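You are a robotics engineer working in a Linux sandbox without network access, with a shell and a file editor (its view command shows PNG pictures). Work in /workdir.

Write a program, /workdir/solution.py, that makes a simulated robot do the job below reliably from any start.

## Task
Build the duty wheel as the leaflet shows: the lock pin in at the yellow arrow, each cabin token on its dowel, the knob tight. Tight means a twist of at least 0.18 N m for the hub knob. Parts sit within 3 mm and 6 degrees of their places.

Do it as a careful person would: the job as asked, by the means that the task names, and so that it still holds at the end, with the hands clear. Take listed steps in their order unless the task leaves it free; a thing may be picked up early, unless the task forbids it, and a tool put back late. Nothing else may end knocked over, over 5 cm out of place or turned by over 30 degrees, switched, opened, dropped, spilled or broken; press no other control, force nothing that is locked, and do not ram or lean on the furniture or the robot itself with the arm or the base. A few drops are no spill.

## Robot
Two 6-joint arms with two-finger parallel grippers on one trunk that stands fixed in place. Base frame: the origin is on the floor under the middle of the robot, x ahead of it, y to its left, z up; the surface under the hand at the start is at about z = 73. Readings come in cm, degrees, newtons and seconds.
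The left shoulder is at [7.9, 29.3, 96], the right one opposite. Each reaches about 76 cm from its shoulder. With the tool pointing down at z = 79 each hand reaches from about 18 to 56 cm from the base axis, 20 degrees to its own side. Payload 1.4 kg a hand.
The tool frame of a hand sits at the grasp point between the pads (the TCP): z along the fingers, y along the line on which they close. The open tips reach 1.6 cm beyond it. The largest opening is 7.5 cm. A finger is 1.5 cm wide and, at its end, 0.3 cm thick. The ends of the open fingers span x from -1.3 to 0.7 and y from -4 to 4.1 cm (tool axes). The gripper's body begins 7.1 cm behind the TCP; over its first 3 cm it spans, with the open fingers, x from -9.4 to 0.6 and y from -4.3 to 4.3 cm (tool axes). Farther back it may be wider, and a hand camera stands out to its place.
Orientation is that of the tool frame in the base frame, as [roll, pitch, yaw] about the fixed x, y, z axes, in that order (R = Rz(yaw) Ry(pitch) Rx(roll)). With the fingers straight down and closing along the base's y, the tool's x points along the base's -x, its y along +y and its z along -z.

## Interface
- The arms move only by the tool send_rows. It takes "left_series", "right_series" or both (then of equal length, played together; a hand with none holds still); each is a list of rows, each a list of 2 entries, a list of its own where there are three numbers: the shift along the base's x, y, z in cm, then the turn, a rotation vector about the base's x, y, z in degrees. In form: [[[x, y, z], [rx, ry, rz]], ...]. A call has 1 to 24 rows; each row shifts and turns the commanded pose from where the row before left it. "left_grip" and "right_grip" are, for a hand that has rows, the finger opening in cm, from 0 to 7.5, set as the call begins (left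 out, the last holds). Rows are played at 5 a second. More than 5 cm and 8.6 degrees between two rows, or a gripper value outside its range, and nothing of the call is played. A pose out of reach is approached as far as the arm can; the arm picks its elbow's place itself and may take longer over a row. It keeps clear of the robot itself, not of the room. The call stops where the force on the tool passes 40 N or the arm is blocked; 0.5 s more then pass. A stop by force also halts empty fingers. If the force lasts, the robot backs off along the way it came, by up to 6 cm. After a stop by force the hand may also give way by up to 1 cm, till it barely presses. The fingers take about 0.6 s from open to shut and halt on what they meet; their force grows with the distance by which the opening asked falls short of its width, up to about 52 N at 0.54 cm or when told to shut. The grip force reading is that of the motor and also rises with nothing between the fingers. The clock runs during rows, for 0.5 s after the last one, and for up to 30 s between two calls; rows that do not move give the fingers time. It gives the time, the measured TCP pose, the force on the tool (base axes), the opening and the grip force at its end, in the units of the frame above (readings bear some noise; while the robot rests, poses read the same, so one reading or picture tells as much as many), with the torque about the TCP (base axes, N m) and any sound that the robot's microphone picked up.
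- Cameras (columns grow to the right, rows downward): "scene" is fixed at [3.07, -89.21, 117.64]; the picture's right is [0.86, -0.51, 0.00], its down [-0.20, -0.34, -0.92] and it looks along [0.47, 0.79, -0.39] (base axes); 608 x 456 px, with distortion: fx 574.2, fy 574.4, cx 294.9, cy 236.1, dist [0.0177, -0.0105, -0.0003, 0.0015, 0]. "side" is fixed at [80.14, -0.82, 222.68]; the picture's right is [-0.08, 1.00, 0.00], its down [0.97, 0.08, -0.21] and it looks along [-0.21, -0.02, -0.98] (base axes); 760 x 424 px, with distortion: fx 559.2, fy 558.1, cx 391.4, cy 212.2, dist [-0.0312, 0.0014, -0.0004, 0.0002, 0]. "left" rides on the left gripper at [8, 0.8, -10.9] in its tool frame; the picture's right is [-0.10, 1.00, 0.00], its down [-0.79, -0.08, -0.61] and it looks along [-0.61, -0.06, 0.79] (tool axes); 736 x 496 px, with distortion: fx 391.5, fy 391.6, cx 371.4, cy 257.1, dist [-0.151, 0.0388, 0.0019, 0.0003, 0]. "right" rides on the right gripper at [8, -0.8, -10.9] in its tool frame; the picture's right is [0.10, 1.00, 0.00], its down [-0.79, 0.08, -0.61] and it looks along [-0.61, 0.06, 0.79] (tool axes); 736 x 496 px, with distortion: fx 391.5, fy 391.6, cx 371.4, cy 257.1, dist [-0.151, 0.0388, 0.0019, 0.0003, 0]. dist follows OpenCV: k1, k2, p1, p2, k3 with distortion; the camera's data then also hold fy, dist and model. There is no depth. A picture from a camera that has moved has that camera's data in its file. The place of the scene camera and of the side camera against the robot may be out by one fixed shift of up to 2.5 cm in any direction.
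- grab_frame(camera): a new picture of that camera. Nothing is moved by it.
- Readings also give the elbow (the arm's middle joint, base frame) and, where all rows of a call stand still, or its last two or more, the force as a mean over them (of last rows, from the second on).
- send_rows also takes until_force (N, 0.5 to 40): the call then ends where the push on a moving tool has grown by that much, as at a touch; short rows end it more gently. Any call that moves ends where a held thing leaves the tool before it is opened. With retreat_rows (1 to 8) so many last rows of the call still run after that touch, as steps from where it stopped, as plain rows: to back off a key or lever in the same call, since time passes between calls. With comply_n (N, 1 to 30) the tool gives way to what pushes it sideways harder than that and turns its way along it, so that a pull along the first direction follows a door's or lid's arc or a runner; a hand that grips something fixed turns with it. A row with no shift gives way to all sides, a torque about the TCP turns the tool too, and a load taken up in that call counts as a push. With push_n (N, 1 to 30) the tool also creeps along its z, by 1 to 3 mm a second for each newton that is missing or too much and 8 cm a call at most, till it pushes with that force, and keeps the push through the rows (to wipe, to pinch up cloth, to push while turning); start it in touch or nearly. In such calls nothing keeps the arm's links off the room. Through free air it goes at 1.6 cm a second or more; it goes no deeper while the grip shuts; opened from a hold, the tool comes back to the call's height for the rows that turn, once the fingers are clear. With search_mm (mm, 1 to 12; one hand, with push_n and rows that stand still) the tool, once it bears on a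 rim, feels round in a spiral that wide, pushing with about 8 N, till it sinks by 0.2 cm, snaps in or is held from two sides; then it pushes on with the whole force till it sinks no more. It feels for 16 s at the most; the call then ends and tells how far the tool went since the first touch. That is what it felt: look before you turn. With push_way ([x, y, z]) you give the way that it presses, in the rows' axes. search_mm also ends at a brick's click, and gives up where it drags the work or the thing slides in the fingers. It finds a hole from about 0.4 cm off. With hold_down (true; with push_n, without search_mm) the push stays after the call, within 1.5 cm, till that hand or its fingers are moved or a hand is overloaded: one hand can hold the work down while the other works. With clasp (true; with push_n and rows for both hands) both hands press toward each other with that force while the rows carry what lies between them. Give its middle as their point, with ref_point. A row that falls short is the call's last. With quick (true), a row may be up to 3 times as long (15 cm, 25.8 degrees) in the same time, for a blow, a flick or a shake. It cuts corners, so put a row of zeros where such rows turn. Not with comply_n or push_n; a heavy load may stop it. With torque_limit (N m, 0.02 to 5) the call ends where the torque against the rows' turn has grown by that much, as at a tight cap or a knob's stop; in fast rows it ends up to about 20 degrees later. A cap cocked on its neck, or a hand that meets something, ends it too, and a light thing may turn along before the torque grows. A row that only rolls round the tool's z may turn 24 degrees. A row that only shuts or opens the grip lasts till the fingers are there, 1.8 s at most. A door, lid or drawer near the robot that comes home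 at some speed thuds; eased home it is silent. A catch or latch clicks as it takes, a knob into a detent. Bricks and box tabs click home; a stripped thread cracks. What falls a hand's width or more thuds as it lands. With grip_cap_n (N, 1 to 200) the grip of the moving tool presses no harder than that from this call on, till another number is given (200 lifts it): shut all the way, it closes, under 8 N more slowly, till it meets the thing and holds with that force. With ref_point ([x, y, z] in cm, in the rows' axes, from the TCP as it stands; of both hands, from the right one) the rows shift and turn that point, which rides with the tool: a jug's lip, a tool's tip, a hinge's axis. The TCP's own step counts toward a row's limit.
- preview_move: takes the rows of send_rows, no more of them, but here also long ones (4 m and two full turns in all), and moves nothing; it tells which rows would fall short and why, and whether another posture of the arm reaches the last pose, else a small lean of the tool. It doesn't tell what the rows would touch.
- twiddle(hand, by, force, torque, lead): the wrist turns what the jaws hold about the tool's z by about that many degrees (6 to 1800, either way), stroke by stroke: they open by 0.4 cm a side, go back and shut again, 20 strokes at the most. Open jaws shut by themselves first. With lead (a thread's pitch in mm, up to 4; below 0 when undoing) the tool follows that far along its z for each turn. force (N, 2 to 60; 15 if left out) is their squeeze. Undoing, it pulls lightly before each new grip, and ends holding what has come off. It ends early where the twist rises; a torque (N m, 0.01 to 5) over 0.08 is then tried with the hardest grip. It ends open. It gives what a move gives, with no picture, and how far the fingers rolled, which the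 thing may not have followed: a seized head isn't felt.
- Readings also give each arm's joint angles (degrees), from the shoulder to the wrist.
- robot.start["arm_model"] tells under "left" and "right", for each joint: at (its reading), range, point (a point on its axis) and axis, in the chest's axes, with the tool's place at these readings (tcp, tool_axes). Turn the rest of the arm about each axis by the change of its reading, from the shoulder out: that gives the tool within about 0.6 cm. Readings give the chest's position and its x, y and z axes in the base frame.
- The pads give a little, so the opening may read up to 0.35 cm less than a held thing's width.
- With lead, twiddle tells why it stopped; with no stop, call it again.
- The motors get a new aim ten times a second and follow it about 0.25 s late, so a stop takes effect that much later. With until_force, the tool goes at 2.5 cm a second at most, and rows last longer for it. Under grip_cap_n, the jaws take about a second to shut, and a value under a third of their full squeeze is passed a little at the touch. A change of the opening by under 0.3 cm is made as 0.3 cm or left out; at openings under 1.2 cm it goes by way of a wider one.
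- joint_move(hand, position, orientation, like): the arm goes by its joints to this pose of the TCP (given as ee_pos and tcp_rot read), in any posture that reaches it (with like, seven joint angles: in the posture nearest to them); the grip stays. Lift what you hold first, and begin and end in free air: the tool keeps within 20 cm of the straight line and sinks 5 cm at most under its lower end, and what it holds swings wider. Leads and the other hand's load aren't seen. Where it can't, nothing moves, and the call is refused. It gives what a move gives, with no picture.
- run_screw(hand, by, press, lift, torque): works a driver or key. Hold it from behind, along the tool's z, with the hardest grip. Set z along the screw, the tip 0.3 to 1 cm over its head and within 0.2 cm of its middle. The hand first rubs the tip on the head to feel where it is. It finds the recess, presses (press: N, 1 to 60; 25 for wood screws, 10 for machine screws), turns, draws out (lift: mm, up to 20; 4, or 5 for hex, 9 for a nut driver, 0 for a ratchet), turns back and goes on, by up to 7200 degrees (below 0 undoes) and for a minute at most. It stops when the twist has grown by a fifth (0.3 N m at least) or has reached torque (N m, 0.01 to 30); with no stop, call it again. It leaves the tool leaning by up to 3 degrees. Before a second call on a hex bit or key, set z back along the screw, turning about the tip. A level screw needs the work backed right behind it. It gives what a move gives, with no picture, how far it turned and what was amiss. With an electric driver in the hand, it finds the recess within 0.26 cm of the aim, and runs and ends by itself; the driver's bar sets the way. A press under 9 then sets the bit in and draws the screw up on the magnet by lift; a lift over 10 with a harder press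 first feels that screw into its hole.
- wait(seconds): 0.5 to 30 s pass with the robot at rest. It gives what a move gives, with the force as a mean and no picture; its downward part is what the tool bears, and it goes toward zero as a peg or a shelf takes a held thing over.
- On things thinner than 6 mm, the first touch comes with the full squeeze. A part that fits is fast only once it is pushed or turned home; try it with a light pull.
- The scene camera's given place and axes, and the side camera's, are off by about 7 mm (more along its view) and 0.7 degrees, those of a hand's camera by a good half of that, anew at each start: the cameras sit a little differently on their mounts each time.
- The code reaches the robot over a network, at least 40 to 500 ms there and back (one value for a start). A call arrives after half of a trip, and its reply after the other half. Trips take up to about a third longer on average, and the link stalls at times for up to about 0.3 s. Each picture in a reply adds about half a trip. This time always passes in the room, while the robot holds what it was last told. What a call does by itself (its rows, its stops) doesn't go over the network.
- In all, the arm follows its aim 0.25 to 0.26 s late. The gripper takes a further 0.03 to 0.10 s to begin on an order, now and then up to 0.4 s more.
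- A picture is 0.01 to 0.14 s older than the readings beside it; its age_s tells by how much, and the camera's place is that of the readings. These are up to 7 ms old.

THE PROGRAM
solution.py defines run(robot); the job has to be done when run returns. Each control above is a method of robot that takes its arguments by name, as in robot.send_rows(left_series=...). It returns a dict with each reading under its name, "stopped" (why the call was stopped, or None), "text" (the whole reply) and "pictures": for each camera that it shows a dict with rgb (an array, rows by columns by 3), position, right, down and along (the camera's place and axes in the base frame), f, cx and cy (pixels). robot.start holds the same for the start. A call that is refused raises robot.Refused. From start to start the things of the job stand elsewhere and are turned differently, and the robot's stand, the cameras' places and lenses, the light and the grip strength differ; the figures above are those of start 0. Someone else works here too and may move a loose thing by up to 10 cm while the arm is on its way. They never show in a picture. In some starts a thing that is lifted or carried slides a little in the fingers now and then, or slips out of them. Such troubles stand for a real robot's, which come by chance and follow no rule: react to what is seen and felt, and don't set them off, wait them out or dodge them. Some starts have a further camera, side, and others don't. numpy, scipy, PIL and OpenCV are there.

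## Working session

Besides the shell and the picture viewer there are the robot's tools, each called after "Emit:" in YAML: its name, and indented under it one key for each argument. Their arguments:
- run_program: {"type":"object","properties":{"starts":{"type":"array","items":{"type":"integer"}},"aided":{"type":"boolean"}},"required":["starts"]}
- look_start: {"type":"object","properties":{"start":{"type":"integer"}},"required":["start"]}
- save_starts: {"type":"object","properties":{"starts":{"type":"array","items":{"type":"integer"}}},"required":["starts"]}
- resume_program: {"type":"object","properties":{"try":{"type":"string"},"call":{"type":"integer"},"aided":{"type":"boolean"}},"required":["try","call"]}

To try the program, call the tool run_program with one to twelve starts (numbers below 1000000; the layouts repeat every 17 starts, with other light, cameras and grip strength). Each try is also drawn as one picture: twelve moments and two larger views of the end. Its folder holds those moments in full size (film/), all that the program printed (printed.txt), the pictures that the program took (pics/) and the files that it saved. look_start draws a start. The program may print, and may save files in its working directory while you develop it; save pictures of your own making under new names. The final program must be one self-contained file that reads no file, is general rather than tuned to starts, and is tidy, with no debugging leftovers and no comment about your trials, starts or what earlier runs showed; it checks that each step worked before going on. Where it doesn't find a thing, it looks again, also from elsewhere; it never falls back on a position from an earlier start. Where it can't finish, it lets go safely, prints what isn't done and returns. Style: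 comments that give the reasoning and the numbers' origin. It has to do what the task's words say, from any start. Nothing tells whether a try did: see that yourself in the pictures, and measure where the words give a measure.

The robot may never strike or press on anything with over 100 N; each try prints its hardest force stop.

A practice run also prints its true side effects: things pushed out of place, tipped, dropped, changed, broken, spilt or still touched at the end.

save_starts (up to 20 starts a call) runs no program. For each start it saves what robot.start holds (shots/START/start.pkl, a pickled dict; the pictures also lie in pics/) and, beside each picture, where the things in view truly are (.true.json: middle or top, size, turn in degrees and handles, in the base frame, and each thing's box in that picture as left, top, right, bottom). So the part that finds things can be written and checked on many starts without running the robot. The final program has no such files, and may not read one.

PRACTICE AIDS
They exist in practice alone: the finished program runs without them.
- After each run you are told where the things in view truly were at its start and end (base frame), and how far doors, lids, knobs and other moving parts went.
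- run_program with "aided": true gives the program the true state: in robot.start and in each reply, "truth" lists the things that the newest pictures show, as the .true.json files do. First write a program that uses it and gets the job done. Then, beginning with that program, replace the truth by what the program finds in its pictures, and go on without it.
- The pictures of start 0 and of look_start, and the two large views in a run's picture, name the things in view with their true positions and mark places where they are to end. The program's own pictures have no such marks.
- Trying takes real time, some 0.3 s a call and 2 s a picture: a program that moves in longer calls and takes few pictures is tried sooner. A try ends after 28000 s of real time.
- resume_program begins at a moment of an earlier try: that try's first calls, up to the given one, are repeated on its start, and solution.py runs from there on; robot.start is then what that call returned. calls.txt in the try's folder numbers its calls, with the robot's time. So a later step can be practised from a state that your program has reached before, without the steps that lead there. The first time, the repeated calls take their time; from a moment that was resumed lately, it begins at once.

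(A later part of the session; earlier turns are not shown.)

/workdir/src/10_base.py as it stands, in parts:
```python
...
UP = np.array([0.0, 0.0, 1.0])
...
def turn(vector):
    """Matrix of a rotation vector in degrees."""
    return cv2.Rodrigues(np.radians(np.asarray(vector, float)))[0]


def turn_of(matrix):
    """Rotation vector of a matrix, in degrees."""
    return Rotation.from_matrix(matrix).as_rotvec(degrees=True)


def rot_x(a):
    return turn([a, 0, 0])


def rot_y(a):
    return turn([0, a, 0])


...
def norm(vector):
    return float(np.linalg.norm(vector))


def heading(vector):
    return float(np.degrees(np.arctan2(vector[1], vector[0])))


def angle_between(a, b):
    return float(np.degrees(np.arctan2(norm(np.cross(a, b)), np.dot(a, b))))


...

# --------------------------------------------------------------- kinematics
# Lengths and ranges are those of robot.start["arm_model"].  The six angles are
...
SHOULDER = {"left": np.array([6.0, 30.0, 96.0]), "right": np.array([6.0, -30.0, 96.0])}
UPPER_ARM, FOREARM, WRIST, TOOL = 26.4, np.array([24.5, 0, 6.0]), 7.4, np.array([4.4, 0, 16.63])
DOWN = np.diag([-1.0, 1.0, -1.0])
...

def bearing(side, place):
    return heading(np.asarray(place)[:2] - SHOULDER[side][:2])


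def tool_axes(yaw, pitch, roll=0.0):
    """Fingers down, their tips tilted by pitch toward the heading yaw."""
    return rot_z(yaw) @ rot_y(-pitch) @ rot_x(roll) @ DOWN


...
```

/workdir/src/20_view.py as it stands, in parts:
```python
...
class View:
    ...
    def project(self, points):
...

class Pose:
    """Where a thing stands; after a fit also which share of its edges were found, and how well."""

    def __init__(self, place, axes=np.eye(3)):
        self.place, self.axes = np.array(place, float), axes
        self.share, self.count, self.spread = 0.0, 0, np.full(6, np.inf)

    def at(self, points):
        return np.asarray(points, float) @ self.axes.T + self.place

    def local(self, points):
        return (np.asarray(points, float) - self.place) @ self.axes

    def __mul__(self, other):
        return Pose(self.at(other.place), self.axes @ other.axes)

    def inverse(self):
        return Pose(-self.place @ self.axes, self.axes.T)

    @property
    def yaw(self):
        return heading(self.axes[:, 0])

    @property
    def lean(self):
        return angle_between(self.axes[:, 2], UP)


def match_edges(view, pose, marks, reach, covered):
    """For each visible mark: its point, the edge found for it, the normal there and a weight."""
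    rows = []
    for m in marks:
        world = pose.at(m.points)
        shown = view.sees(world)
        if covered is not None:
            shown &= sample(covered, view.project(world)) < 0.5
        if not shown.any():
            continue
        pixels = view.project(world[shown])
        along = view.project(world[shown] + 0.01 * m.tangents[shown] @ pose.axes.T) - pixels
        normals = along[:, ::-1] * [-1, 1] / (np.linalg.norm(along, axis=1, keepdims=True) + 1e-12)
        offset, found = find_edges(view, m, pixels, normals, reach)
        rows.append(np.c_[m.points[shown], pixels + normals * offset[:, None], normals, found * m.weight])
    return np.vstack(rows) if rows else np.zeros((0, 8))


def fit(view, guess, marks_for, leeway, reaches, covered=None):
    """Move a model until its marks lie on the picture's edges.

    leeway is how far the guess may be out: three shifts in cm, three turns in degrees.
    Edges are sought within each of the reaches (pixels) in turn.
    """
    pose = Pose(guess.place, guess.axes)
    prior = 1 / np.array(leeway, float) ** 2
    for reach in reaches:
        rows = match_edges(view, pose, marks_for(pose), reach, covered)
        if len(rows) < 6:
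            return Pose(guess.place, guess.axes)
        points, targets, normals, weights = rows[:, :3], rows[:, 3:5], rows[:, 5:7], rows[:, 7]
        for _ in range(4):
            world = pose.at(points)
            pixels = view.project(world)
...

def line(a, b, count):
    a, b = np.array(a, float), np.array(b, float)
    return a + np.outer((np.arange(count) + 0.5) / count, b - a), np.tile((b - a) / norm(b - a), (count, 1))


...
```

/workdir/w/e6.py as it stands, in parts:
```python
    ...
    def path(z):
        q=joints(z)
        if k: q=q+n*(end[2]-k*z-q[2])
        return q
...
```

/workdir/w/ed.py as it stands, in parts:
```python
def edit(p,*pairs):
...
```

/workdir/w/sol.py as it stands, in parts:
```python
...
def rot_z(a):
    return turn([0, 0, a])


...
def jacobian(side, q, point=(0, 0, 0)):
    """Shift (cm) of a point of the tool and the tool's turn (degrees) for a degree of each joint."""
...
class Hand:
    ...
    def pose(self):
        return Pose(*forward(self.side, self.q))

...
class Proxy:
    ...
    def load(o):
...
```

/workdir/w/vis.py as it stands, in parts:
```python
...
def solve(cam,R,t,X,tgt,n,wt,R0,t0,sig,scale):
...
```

Emit:
run_program:
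  starts: [34,36]

```text
start 34: the program ran to its end; ended at 103 s after 62 calls; force stops 0; side effects: none; picture: runs/030_start34/film.png
truly, at the start (base frame, cm): duty board middle [58.4, -7.9, 76.2], turned -89.0 degrees; spacer ring middle [76.3, 38.5, 73.4], turned 67.0 degrees; brass collar middle [60.7, 11.9, 73.4], turned -41.0 degrees; dowel disc middle [48.6, -40.0, 74.2], turned 155.0 degrees; lock pin middle [65.2, -39.7, 75.7], turned -122.0 degrees; blue cabin token middle [42.1, 24.1, 73.7], turned -107.0 degrees; yellow cabin token middle [51.4, 14.2, 73.7], turned 142.0 degrees; red cabin token middle [32.9, 30.6, 73.7], turned -29.0 degrees; green cabin token middle [32.8, 10.3, 73.7], turned 84.0 degrees; purple cabin token middle [47.4, 34.0, 73.7], turned 19.0 degrees; orange cabin token middle [42.3, 14.8, 73.7], turned -143.0 degrees; hub knob middle [58.6, 30.4, 74.1], turned -72.0 degrees
truly, at the end (base frame, cm): duty board middle [58.4, -7.9, 76.2], turned -89.0 degrees; spacer ring middle [76.3, 38.5, 73.4], turned 67.0 degrees; brass collar middle [60.7, 11.9, 73.4], turned -41.0 degrees; dowel disc middle [48.6, -40.0, 74.2], turned 155.0 degrees; lock pin middle [65.2, -39.7, 75.7], turned -122.0 degrees; blue cabin token middle [42.1, 24.1, 73.7], turned -107.0 degrees; yellow cabin token middle [51.4, 14.2, 73.7], turned 142.0 degrees; red cabin token middle [32.9, 30.6, 73.7], turned -29.0 degrees; green cabin token middle [32.8, 10.3, 73.7], turned 84.0 degrees; purple cabin token middle [47.4, 34.0, 73.7], turned 19.0 degrees; orange cabin token middle [42.3, 14.8, 73.7], turned -143.0 degrees; hub knob middle [58.6, 30.4, 74.1], turned -72.0 degrees; pin holder middle [67.5, -28.0, 74.6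], turned -90.0 degrees

start 36: the program ran to its end; ended at 103 s after 62 calls; force stops 0; side effects: none; picture: runs/030_start36/film.png
truly, at the start (base frame, cm): duty board middle [52.5, -6.0, 76.2], turned -90.0 degrees; spacer ring middle [57.6, 21.3, 73.4], turned 173.0 degrees; brass collar middle [64.7, 15.9, 73.4], turned 176.0 degrees; dowel disc middle [42.9, -39.9, 74.2], turned -119.0 degrees; lock pin middle [62.4, -23.4, 75.7], turned -3.0 degrees; blue cabin token middle [27.0, 21.1, 73.7], turned 122.0 degrees; yellow cabin token middle [48.7, 17.1, 73.7], turned -90.0 degrees; red cabin token middle [24.7, 31.1, 73.7], turned -136.0 degrees; green cabin token middle [30.1, 11.8, 73.7], turned -118.0 degrees; purple cabin token middle [51.7, 37.3, 73.7], turned -148.0 degrees; orange cabin token middle [39.4, 30.6, 73.7], turned 54.0 degrees; hub knob middle [61.9, 37.4, 74.1], turned -34.0 degrees; pin holder middle [62.5, -28.0, 74.6], turned -90.0 degrees
truly, at the end (base frame, cm): duty board middle [52.5, -6.0, 76.2], turned -90.0 degrees; spacer ring middle [57.6, 21.3, 73.4], turned 173.0 degrees; brass collar middle [64.7, 15.9, 73.4], turned 176.0 degrees; dowel disc middle [42.9, -39.9, 74.2], turned -119.0 degrees; lock pin middle [62.4, -23.4, 75.7], turned -3.0 degrees; blue cabin token middle [27.0, 21.1, 73.7], turned 122.0 degrees; yellow cabin token middle [48.7, 17.1, 73.7], turned -90.0 degrees; red cabin token middle [24.7, 31.1, 73.7], turned -136.0 degrees; green cabin token middle [30.1, 11.8, 73.7], turned -118.0 degrees; purple cabin token middle [51.7, 37.3, 73.7], turned -148.0 degrees; orange cabin token middle [39.4, 30.6, 73.7], turned 54.0 degrees; hub knob middle [61.9, 37.4, 74.1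], turned -34.0 degrees; pin holder middle [62.5, -28.0, 74.6], turned -90.0 degrees
```

```bash
cd /workdir; cat > w/t37.py <<'EOF'
import sys,pickle; sys.path.insert(0,'/workdir/w')
from sol import *
np.set_printoptions(precision=3)
for n in (34,36):
  D=pickle.load(open(f'runs/030_start{n}/k.pkl','rb'))
  for side in('left','right'):
    X=[];Y=[]
    for s,c,q,F,Fm,T in D:
        if s!=side: continue
        J=jacobian(s,q); J=np.vstack([J[:3]*.573,J[3:]])  # m/rad, rad/rad
        tau=-J.T@np.r_[Fm if Fm is not None else F,T]; X.append(c-q); Y.append(tau)
    X=np.array(X);Y=np.array(Y)
    fits=[np.polyfit(X[:,j],Y[:,j],1) for j in range(6)]
    print(n,side,'K Nm/deg',np.array([f[0] for f in fits]),'c',np.array([f[1] for f in fits]),'res',np.array([(Y[:,j]-np.polyval(fits[j],X[:,j])).std() for j in range(6)]),'range',X.min(0),X.max(0))
EOF
python w/t37.py
```

```text
34 left K Nm/deg [ 0.198  0.052  0.614 -0.022  0.034  0.035] c [-0.024 -0.099  0.12  -0.024 -0.011  0.006] res [0.098 0.449 0.503 0.518 0.042 0.019] range [-0.34  -1.909 -1.514 -1.774 -1.115 -0.977] [0.399 1.723 1.145 1.81  1.219 0.887]
34 right K Nm/deg [ 0.351  0.068  0.45  -0.004  0.027  0.035] c [ 0.036 -0.042  0.286  0.113  0.015 -0.   ] res [0.078 0.443 0.535 0.542 0.048 0.018] range [-0.576 -2.299 -2.054 -1.422 -1.287 -0.832] [0.435 1.998 1.165 2.206 1.354 1.14 ]
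36 left K Nm/deg [ 0.456  0.002  0.485 -0.007  0.01   0.041] c [-0.003 -0.049  0.196  0.049 -0.005  0.001] res [0.111 0.402 0.543 0.553 0.043 0.023] range [-0.427 -1.934 -1.667 -1.635 -1.06  -0.895] [0.455 1.714 1.581 1.696 1.07  0.904]
36 right K Nm/deg [ 0.209  0.044  0.546 -0.054  0.011  0.043] c [ 0.006 -0.013 -0.029  0.092  0.015  0.005] res [0.094 0.4   0.47  0.547 0.052 0.019] range [-0.322 -2.557 -1.441 -2.638 -1.304 -1.05 ] [0.645 1.527 1.827 1.584 1.228 0.803]
```

```bash
cd /workdir; cat > w/t37.py <<'EOF'
import sys,pickle; sys.path.insert(0,'/workdir/w')
from sol import *
np.set_printoptions(precision=3)
D=pickle.load(open(f'runs/030_start34/k.pkl','rb'))+pickle.load(open(f'runs/030_start36/k.pkl','rb'))
def model(K,c,q,s,lam,wr):
    J=jacobian(s,q); J=np.vstack([J[:3]*.573,J[3:]]); tau=K*(c-q)
    W=np.diag([1,1,1,wr,wr,wr]); Jw=W@J
    return -W@np.linalg.solve(Jw@Jw.T+lam**2*np.eye(6),Jw@tau)
pre=[(c,q,s,np.r_[Fm if Fm is not None else F,T]) for s,c,q,F,Fm,T in D]
Js={}
def res(x):
    return np.ravel([(model(x[:6],c,q,s,x[6],x[7])-w)/[.3,.3,.3,.02,.02,.02] for c,q,s,w in pre[::2]])
o=least_squares(res,[1,1,1,.2,.2,.2,.05,1]); print(o.x,o.fun.reshape(-1,6).std(0)*[.3,.3,.3,.02,.02,.02],np.std([w for *_,w in pre],0))
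EOF
python w/t37.py
```

```text
[ 0.193  0.351  0.666  0.021  0.239  0.254  0.    -0.   ] [1.535 0.3   0.888 0.021 0.049 0.021] [2.299 0.256 0.763 0.036 0.045 0.032]
```

```bash
cd /workdir; cat > w/t37.py <<'EOF'
import sys,pickle; sys.path.insert(0,'/workdir/w')
from sol import *
np.set_printoptions(precision=2)
D=pickle.load(open(f'runs/030_start34/k.pkl','rb'))+pickle.load(open(f'runs/030_start36/k.pkl','rb'))
for s,c,q,F,Fm,T in D[14:24]: print(c-q,F,Fm,T)
for b in (0,1):
    S=[d for i,d in enumerate(D) if (i//14)%2==b]
    X=np.array([np.r_[c-q,1] for s,c,q,F,Fm,T in S]); Y=np.array([np.r_[np.array(Fm)@rot_z(q[0]),np.array(T)@rot_z(q[0])] for s,c,q,F,Fm,T in S])
    A=np.linalg.lstsq(X,Y,rcond=None)[0]; print(A.T,(Y-X@A).std(0),Y.std(0))
    J=jacobian('left',np.mean([d[2] for d in S],0)); J=np.vstack([J[:3]*.573,J[3:]]); print(-J.T@A[:6].T)
EOF
python w/t37.py
```

```text
[ 0.05 -1.62  0.64 -1.26 -0.79 -0.67] [4.5, 0.1, 1.3] [4.47, -0.22, 0.95] [-0.03, 0.03, 0.02]
[-0.34 -1.06 -1.51 -1.   -1.01  0.05] [0.5, -0.5, -0.1] [0.57, 0.05, -0.62] [0.04, 0.07, 0.01]
[-0.    1.27 -1.3   1.61  0.73  0.1 ] [-3.6, 0.0, -1.4] [-3.04, 0.14, -1.01] [-0.01, -0.06, -0.01]
[-0.3   1.39  0.72 -1.13 -0.12 -0.81] [-0.7, -0.9, 1.1] [-0.48, 0.19, 1.27] [0.0, 0.04, 0.02]
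[ 0.38 -0.74 -0.97 -1.66 -0.81  0.89] [-2.4, 0.0, -1.7] [-1.66, -0.22, -1.32] [0.08, 0.04, -0.01]
[-0.11 -1.3  -0.34  1.03  0.88 -0.65] [2.4, -0.3, 0.6] [2.61, 0.3, 0.07] [-0.03, -0.03, 0.01]
[-0.31  1.71  0.27  0.55 -0.5  -0.74] [0.2, -0.7, 1.7] [-0.08, 0.12, 1.18] [-0.01, -0.02, 0.04]
[ 0.05 -1.73 -0.7   0.09 -0.89  0.76] [-1.4, 0.6, -1.2] [-1.11, 0.36, -1.44] [0.02, 0.0, 0.0]
[0.26 1.39 0.29 1.56 0.6  0.66] [-1.2, -0.2, 0.1] [-0.52, 0.29, 0.25] [0.0, -0.08, -0.03]
[-0.19 -0.15 -1.17 -0.55 -1.07 -0.98] [-2.5, -1.3, -0.3] [-2.62, 0.01, -1.41] [0.02, 0.03, 0.05]
[[-0.7  -0.91  1.07  0.32  0.3   0.12  0.23]
 [-0.28  0.03  0.01  0.05  0.09  0.16  0.02]
 [-0.11  0.3   0.58  0.01  0.09  0.08  0.05]
 [-0.02 -0.   -0.01  0.   -0.03  0.   -0.  ]
 [ 0.01  0.   -0.   -0.03  0.    0.01  0.  ]
 [-0.   -0.   -0.    0.    0.   -0.03 -0.  ]] [0.86 0.2  0.27 0.02 0.02 0.02] [1.99 0.24 0.65 0.04 0.04 0.02]
[[ 0.11 -0.   -0.01 -0.02 -0.03 -0.03]
 [-0.1   0.04  0.28  0.06  0.05  0.03]
 [-0.24 -0.2   0.45  0.13  0.11  0.04]
 [-0.18 -0.23  0.25  0.11  0.07  0.02]
 [ 0.06  0.    0.   -0.01  0.02 -0.02]
 [-0.01  0.    0.    0.    0.    0.04]]
[[-1.66 -1.32  1.4   0.07 -0.01  0.38  0.25]
 [-0.61  0.    0.    0.02  0.07  0.03 -0.03]
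 [-0.8   0.08  0.64 -0.04 -0.04  0.16 -0.02]
 [-0.03  0.   -0.01 -0.   -0.03  0.03 -0.  ]
 [-0.01  0.   -0.01 -0.04  0.   -0.   -0.  ]
 [-0.05 -0.   -0.   -0.   -0.02 -0.03 -0.01]] [1.77 0.17 0.58 0.02 0.02 0.02] [2.56 0.24 0.86 0.03 0.05 0.04]
[[ 0.4  -0.01  0.01 -0.01 -0.02  0.01]
 [-0.49  0.01  0.41  0.02 -0.03  0.1 ]
 [-0.61 -0.23  0.52  0.04 -0.02  0.13]
 [-0.44 -0.27  0.38  0.05 -0.01  0.1 ]
 [ 0.15 -0.    0.01 -0.    0.02 -0.01]
 [-0.01  0.   -0.   -0.    0.    0.04]]
```

```bash
cd /workdir; for n in 35 44 46 47; do echo == $n; sed -n '/screw/,$p' runs/028_start$n/trace.txt | grep -E "screw|\] knob|TWIST|done|TROUB" | sed 's/board.*//' | awk '/\] knob/{printf "%s/%s ", $(NF-2),$NF; next}{print ""; print}' | grep -v '^$' | cut -c1-260; done
```

```text
== 35
[340 646s] screw left 30 -100.46 39.54
4.76]/0.60 4.77]/0.60 4.74]/0.90 4.63]/0.56 ]/0.91 4.57]/0.63 4.62]/0.59 4.59]/0.52 4.52]/0.60 4.41]/0.44 
[380 744s] done knob [-0.09  0.09 -0.29] 0.50 0.57 ray [ 0.69  0.5  -0.52]
[380 744s] TROUBLE the knob was lost from sight
[382 748s] screw left 25 -100.49 39.51
]/0.83 ]/0.60 4.46]/0.76 4.47]/0.66 4.42]/0.85 4.41]/0.72 4.35]/0.83 4.29]/0.86 4.23]/0.84 
[424 848s]    TWIST [-0.14, 0.18, 0.07] lag [-0.17  0.95  0.87] 26.60
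4.18]/0.88 
[434 871s]    TWIST [-0.24, 0.18, 0.09] lag [-0.72  0.12  1.06] 27.00
4.13]/0.84 
[444 894s]    TWIST [-0.08, -0.02, 0.05] lag [0.38 0.28 0.69] 26.70
]/0.82 
[454 917s]    TWIST [-0.15, 0.16, 0.14] lag [-0.23  0.56  1.06] 26.00
4.04]/0.84 
[464 940s]    TWIST [-0.01, 0.01, 0.41] lag [0.08 0.33 2.71] 28.40
[465 942s]    TWIST [0.01, -0.05, 0.24] lag [0.12 0.38 1.52] 27.00
4.05]/0.84 
[475 965s]    TWIST [0.01, -0.03, 0.69] lag [-0.15  0.86  3.85] 27.20
[476 968s]    TWIST [0.02, -0.06, 0.44] lag [-0.1   0.37  2.64] 28.40
[480 972s] done knob [ 0.05  0.06 -0.1 ] 0.83 0.83 ray [ 0.46 -0.48 -0.74]
== 44
[336 608s] screw left 20 -99.02 40.98
4.75]/0.76 4.78]/0.67 4.76]/0.80 4.75]/0.67 4.71]/0.82 4.67]/0.69 4.66]/0.74 4.63]/0.66 4.57]/0.80 4.53]/0.79 4.48]/0.83 4.42]/0.86 4.38]/0.80 4.32]/0.86 4.27]/0.84 4.21]/0.89 
[415 807s]    TWIST [-0.11, 0.11, 0.05] lag [-0.39  0.42  0.75] 26.70
4.18]/0.80 
[425 829s]    TWIST [0.0, -0.03, 0.08] lag [-0.06  0.2   0.57] 26.40
4.11]/0.91 
[435 851s]    TWIST [-0.15, 0.04, 0.09] lag [-0.32  0.33  0.98] 25.50
4.06]/0.84 
[445 874s]    TWIST [-0.03, -0.06, 0.25] lag [-0.07  0.04  1.8 ] 26.10
[446 876s]    TWIST [0.01, -0.11, 0.52] lag [-0.15  0.85  3.09] 24.10
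[450 881s] done knob [ 0.15  0.1  -0.13] 0.72 0.74 ray [ 0.44 -0.43 -0.79]
== 46
[301 578s] screw left 20 -104.82 35.18
4.73]/0.72 4.77]/0.66 4.76]/0.74 4.77]/0.64 4.72]/0.79 4.68]/0.72 4.63]/0.72 4.59]/0.74 4.54]/0.81 4.51]/0.72 4.46]/0.85 4.41]/0.83 4.35]/0.85 ]/0.86 4.26]/0.86 ]/0.87 
[382 792s]    TWIST [-0.1, 0.06, 0.1] lag [-0.11  0.57  0.67] 24.60
4.15]/0.89 
[391 814s]    TWIST [-0.08, 0.08, 0.06] lag [-0.3   0.3   0.64] 24.00
]/0.85 
[400 837s]    TWIST [-0.11, 0.19, 0.16] lag [-0.11  0.76  1.04] 24.60
4.05]/0.85 
[410 861s]    TWIST [0.01, -0.06, 0.3] lag [-0.25 -0.11  1.82] 25.60
[411 863s]    TWIST [-0.07, 0.0, 0.36] lag [0.02 0.62 2.28] 24.10
[415 868s] done knob [ 0.06 -0.08 -0.17] 0.77 0.77 ray [ 0.36 -0.47 -0.8 ]
== 47
[336 695s] screw right 20 -42.39 97.61
]/0.62 4.79]/0.60 4.75]/0.68 ]/0.53 4.74]/0.75 4.98]/0.56 4.93]/0.62 4.92]/0.78 4.66]/0.67 4.55]/0.72 4.49]/0.84 4.42]/0.87 4.36]/0.90 4.31]/0.87 4.25]/0.94 
[410 900s]    TWIST [-0.05, -0.02, 0.09] lag [0.06 0.33 0.48] 27.70
]/0.89 
[420 925s]    TWIST [-0.07, 0.01, 0.11] lag [-0.2   0.59  0.35] 29.50
4.12]/0.93 
[430 949s]    TWIST [-0.03, -0.03, 0.06] lag [-0.05  0.31  0.56] 27.80
4.05]/0.87 
[440 974s]    TWIST [-0.07, -0.02, 0.24] lag [-0.25  0.56  1.61] 27.90
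[441 976s]    TWIST [0.11, 0.0, 0.38] lag [-0.25  0.76  2.19] 28.40
[445 981s] done knob [ 0.01  0.08 -0.14] 0.78 0.79 ray [ 0.58  0.21 -0.79]
```

```bash
cd /workdir; cp -r src w/src_028; cat w/ed.py; cat > /tmp/ed1.py <<'EOF'
import sys; sys.path.insert(0,'/workdir/w')
from ed import edit
POSE='''class Pose:
    """Where a thing stands; after a fit also how many and which share of its edges were found."""

    def __init__(self, place, axes=np.eye(3)):
        self.place, self.axes = np.array(place, float), axes
        self.share, self.count, self.score = 0.0, 0, 0.0

    def at(self, points):
        return np.asarray(points, float) @ self.axes.T + self.place

    def local(self, points):
        return (np.asarray(points, float) - self.place) @ self.axes

    def __mul__(self, other):
        return Pose(self.at(other.place), self.axes @ other.axes)

    def inverse(self):
        return Pose(-self.place @ self.axes, self.axes.T)

    @property
    def yaw(self):
        return heading(self.axes[:, 0])

    @property
    def lean(self):
        return angle_between(self.axes[:, 2], UP)


'''
s=open('src/20_view.py').read(); a=s.index('class Pose:'); b=s.index('def match_edges'); open('src/20_view.py','w').write(s[:a]+s[b:])
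s=open('src/10_base.py').read(); a=s.index('# --------------------------------------------------------------- kinematics')
open('src/10_base.py','w').write(s[:a]+POSE+s[a:])
s=open('src/10_base.py').read(); a=s.index('def bearing(side')
s=s[:a]+'''def tool_axes(yaw, pitch):
    """Fingers down, their tips tilted by pitch toward the heading yaw."""
    return rot_z(yaw) @ rot_y(-pitch) @ DOWN


def forward(shoulder, q):
    slope = q[1] + q[2] - 90
    hand = rot_y(slope + q[3] - 90)
    wrist = rot_y(q[1])[:, 2] * UPPER_ARM + rot_y(slope) @ FOREARM - hand[:, 2] * WRIST + [2, 0, 0]
    base = rot_z(q[0])
    axes = base @ hand @ rot_x(q[4]) @ rot_z(q[5]) @ DOWN
    return Pose(shoulder + base @ wrist + axes @ TOOL, axes)


def inverse(shoulder, place, axes):
    """Joint angles for a tool pose, or None where the arm is too short."""
    wrist = place - axes @ TOOL - shoulder
    base = heading(wrist)
    m = rot_z(-base) @ axes @ DOWN
    hand = np.degrees(np.arctan2(m[0, 2], m[2, 2]))
    swing = np.degrees(np.arcsin(np.clip(-m[1, 2], -1, 1)))
    roll = np.degrees(np.arctan2(m[1, 0], m[1, 1]))
    x, _, z = rot_z(-base) @ wrist + rot_y(hand)[:, 2] * WRIST - [2, 0, 0]
    fore = norm(FOREARM)
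    c = (x * x + z * z - UPPER_ARM ** 2 - fore ** 2) / (2 * UPPER_ARM * fore)
    if abs(c) > 1:
        return None
    bend = np.arccos(c)
    lift = np.degrees(np.arctan2(x, z) - np.arctan2(fore * np.sin(bend), UPPER_ARM + fore * c))
    elbow = np.degrees(bend + np.arctan2(FOREARM[2], FOREARM[0]))
    return np.array([base, lift, elbow, hand - lift - elbow + 180, swing, roll])


def change(a, b):
    """Shift (cm) and turn (degrees) from one pose to another, as six numbers."""
    return np.r_[b.place - a.place, turn_of(b.axes @ a.axes.T)]


def sag(q):
    """Degrees by which their weight bends upper arm and hand down, unseen by the motors (from camera views)."""
    return np.array([0, 0.5, 0, 1.6, 0, 0]) * np.sin(np.radians([0, q[1], 0, 180 - q[1:4].sum(), 0, 0]))


def true_shoulder(side, offsets):
    """However far its joints are out, an arm reads its tool's place right in one posture: the one it was zeroed in."""
    zeroed = np.array([-5.0 if side == "left" else 5.0, 29, 85, 66, 0, 0])
    return forward(SHOULDER[side], zeroed).place - forward(0, zeroed + offsets + sag(zeroed)).place
'''
open('src/10_base.py','w').write(s)

edit('src/20_view.py',
(('    pose = Pose(guess.place, guess.axes)\n    prior','def line(a'),'''    pose, swell = Pose(guess.place, guess.axes), 0.0
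    # Blur and shade move all edges outward or inward by some 0.3 pixels.  That is fitted as
    # a seventh number, or it would be taken for a change of distance.
    prior = 1 / np.r_[leeway, 0.3] ** 2
    for reach in reaches:
        rows = match_edges(view, pose, marks_for(pose), reach, covered)
        if len(rows) < 6:
            return Pose(guess.place, guess.axes)
        points, targets, normals, weights = rows[:, :3], rows[:, 3:5], rows[:, 5:7], rows[:, 7]
        for _ in range(4):
            world = pose.at(points)
            pixels = view.project(world)
            miss = ((targets - pixels) * normals).sum(1) - swell
            slope = np.stack([((view.project(world + e) - pixels) * normals).sum(1) * 1000
                              for e in np.eye(3) / 1000], 1)
            slope = np.c_[slope, np.radians(np.cross(world - pose.place, slope)), np.ones(len(rows))]
            # Edges more than half the reach off are most likely another thing's.
            w = weights / (1 + (2 * miss / reach) ** 2) ** 2 / (reach / 4) ** 2
            step = np.linalg.solve(slope.T @ (slope * w[:, None]) + np.diag(prior),
                                   slope.T @ (w * miss) + prior * np.r_[change(pose, guess), -swell])
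            pose.place, pose.axes, swell = pose.place + step[:3], turn(step[3:6]) @ pose.axes, swell + step[6]
    good = (weights > 0) & (np.abs(miss) < 1.5)
    pose.count, pose.share = int(good.sum()), float(good.mean())
    pose.rows, pose.miss, pose.swell = rows, miss, swell  # DEV
    return pose


'''))
EOF
python /tmp/ed1.py; grep -n "forward(\|inverse(\|jacobian(\|bearing(\|joint_path(\|offsets\|\.spread\|SHOULDER" src/[3-8]*.py | cut -c1-170
```

```text
def edit(p,*pairs):
    s=open(p).read()
    for a,b in pairs:
        if isinstance(a,tuple):
            i=s.index(a[0]); j=s.index(a[1],i) if a[1] else len(s); s=s[:i]+b+s[j:]
        else:
            assert s.count(a)>=1,a
            s=s.replace(a,b)
    open(p,'w').write(s)
src/40_hand.py:38:        self.offsets = np.zeros(6)  # true joint angles less the read ones
src/40_hand.py:44:        self.command, self.astray = forward(side, self.read), False
src/40_hand.py:50:        place, axes = forward(self.side, q)
src/40_hand.py:54:        slope = np.vstack([jacobian(self.side, q), np.eye(6)])
src/40_hand.py:61:        return self.read + self.offsets
src/40_hand.py:65:        return Pose(*forward(self.side, self.q))
src/40_hand.py:69:        q = inverse(self.side, place - axes @ point, axes)
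src/40_hand.py:78:        tool = Pose(*forward(self.side, q))
src/40_hand.py:91:        view.picture, view.read, view.tool, view.gain = picture, q - self.offsets, tool, self.gain
src/40_hand.py:111:            place, axes = forward(self.side, q - self.offsets)
src/40_hand.py:124:                self.command, self.astray = forward(self.side, self.read), True
src/40_hand.py:153:        self.follow(joint_path(self.side, self.q, q), opening)
src/40_hand.py:157:        forward_pitch = rot_z(bearing(self.side, place)) @ [0, -1, 0]
src/40_hand.py:160:            q = inverse(self.side, place - pitched @ point, pitched)
src/40_hand.py:198:        rows = [q + there for q in joint_path(self.side, self.q, top)]
src/40_hand.py:234:        place, axes = forward(self.side, self.rest - self.offsets)
src/40_hand.py:250:def joint_path(side, a, b):
src/40_hand.py:251:    stops = [forward(side, a + (b - a) * part) for part in np.linspace(0, 1, 6)]
src/50_calibrate.py:18:        axes = tool_axes(bearing(hand.side, target) + np.sign(yaw) * max(abs(yaw) - less, 0), pitch + more)
src/50_calibrate.py:22:            tool = Pose(*forward(hand.side, q))
src/50_calibrate.py:35:    first = Pose(*forward(hand.side, read + hand.offsets)) * seen
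src/50_calibrate.py:44:            place, axes = forward(hand.side, read + own[:6])
src/50_calibrate.py:55:        hand.offsets = own[:6]
src/60_plan.py:91:        if DECK.gap(Pose(*forward(self.hand.side, low - self.hand.offsets)).at(SHELL)) < 0:
src/60_plan.py:95:        aside = wrap(yaw - bearing(self.hand.side, place)) / 70
src/60_plan.py:100:        yaws = bearing(self.hand.side, place) + np.r_[-100:101:10, -15:16:10]
src/70_job.py:52:                    sightings.append((hand, view.read, view.tool.inverse() * seen))
src/70_job.py:57:        views = [hand.view_of(picture, read + hand.offsets) for hand, picture, read in shots]
src/70_job.py:142:        for place in sorted(places, key=lambda place: max(norm(place - shoulder) for shoulder in SHOULDER.values())):
src/70_job.py:228:        return sorted(self.hands, key=lambda hand: norm(place - SHOULDER[hand.side]))
src/70_job.py:242:            return min(solid.gap(Pose(*forward(hand.side, q)).at(points)) for q in path for solid in solids)
src/70_job.py:250:            path = [step for a, b in zip(stops, stops[1:]) for step in joint_path(hand.side, a, b)]
src/80_work.py:60:        back = rot_z(bearing(hand.side, place)) @ [-1, 0, 0]
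src/80_work.py:74:        hand.follow(path + joint_path(hand.side, path[-1], end)[1:])
src/80_work.py:124:        grasp.held, grasp.origin = hand.pose.inverse() * part, (part.place, yaw)
src/80_work.py:189:        yaw, outer = bearing(hand.side, part.place), 1 if hand.side == "left" else -1
src/80_work.py:308:        disc = fit(view, rough * self.disc.inverse(), lambda pose: self.wheel_marks(view, pose)[1], [0.5, 0.5, 0.3, 0.5, 0.5, 3], reaches)
src/80_work.py:312:        seen = board.inverse() * disc * self.disc
src/80_work.py:313:        trace("disc", seen.place, seen.yaw, seen.lean, disc.share, disc.count, board.share, board.count, board.spread)
src/80_work.py:446:        if name != "pin" and min(norm((self.near - shoulder)[:2]) for shoulder in SHOULDER.values()) > 66:
```

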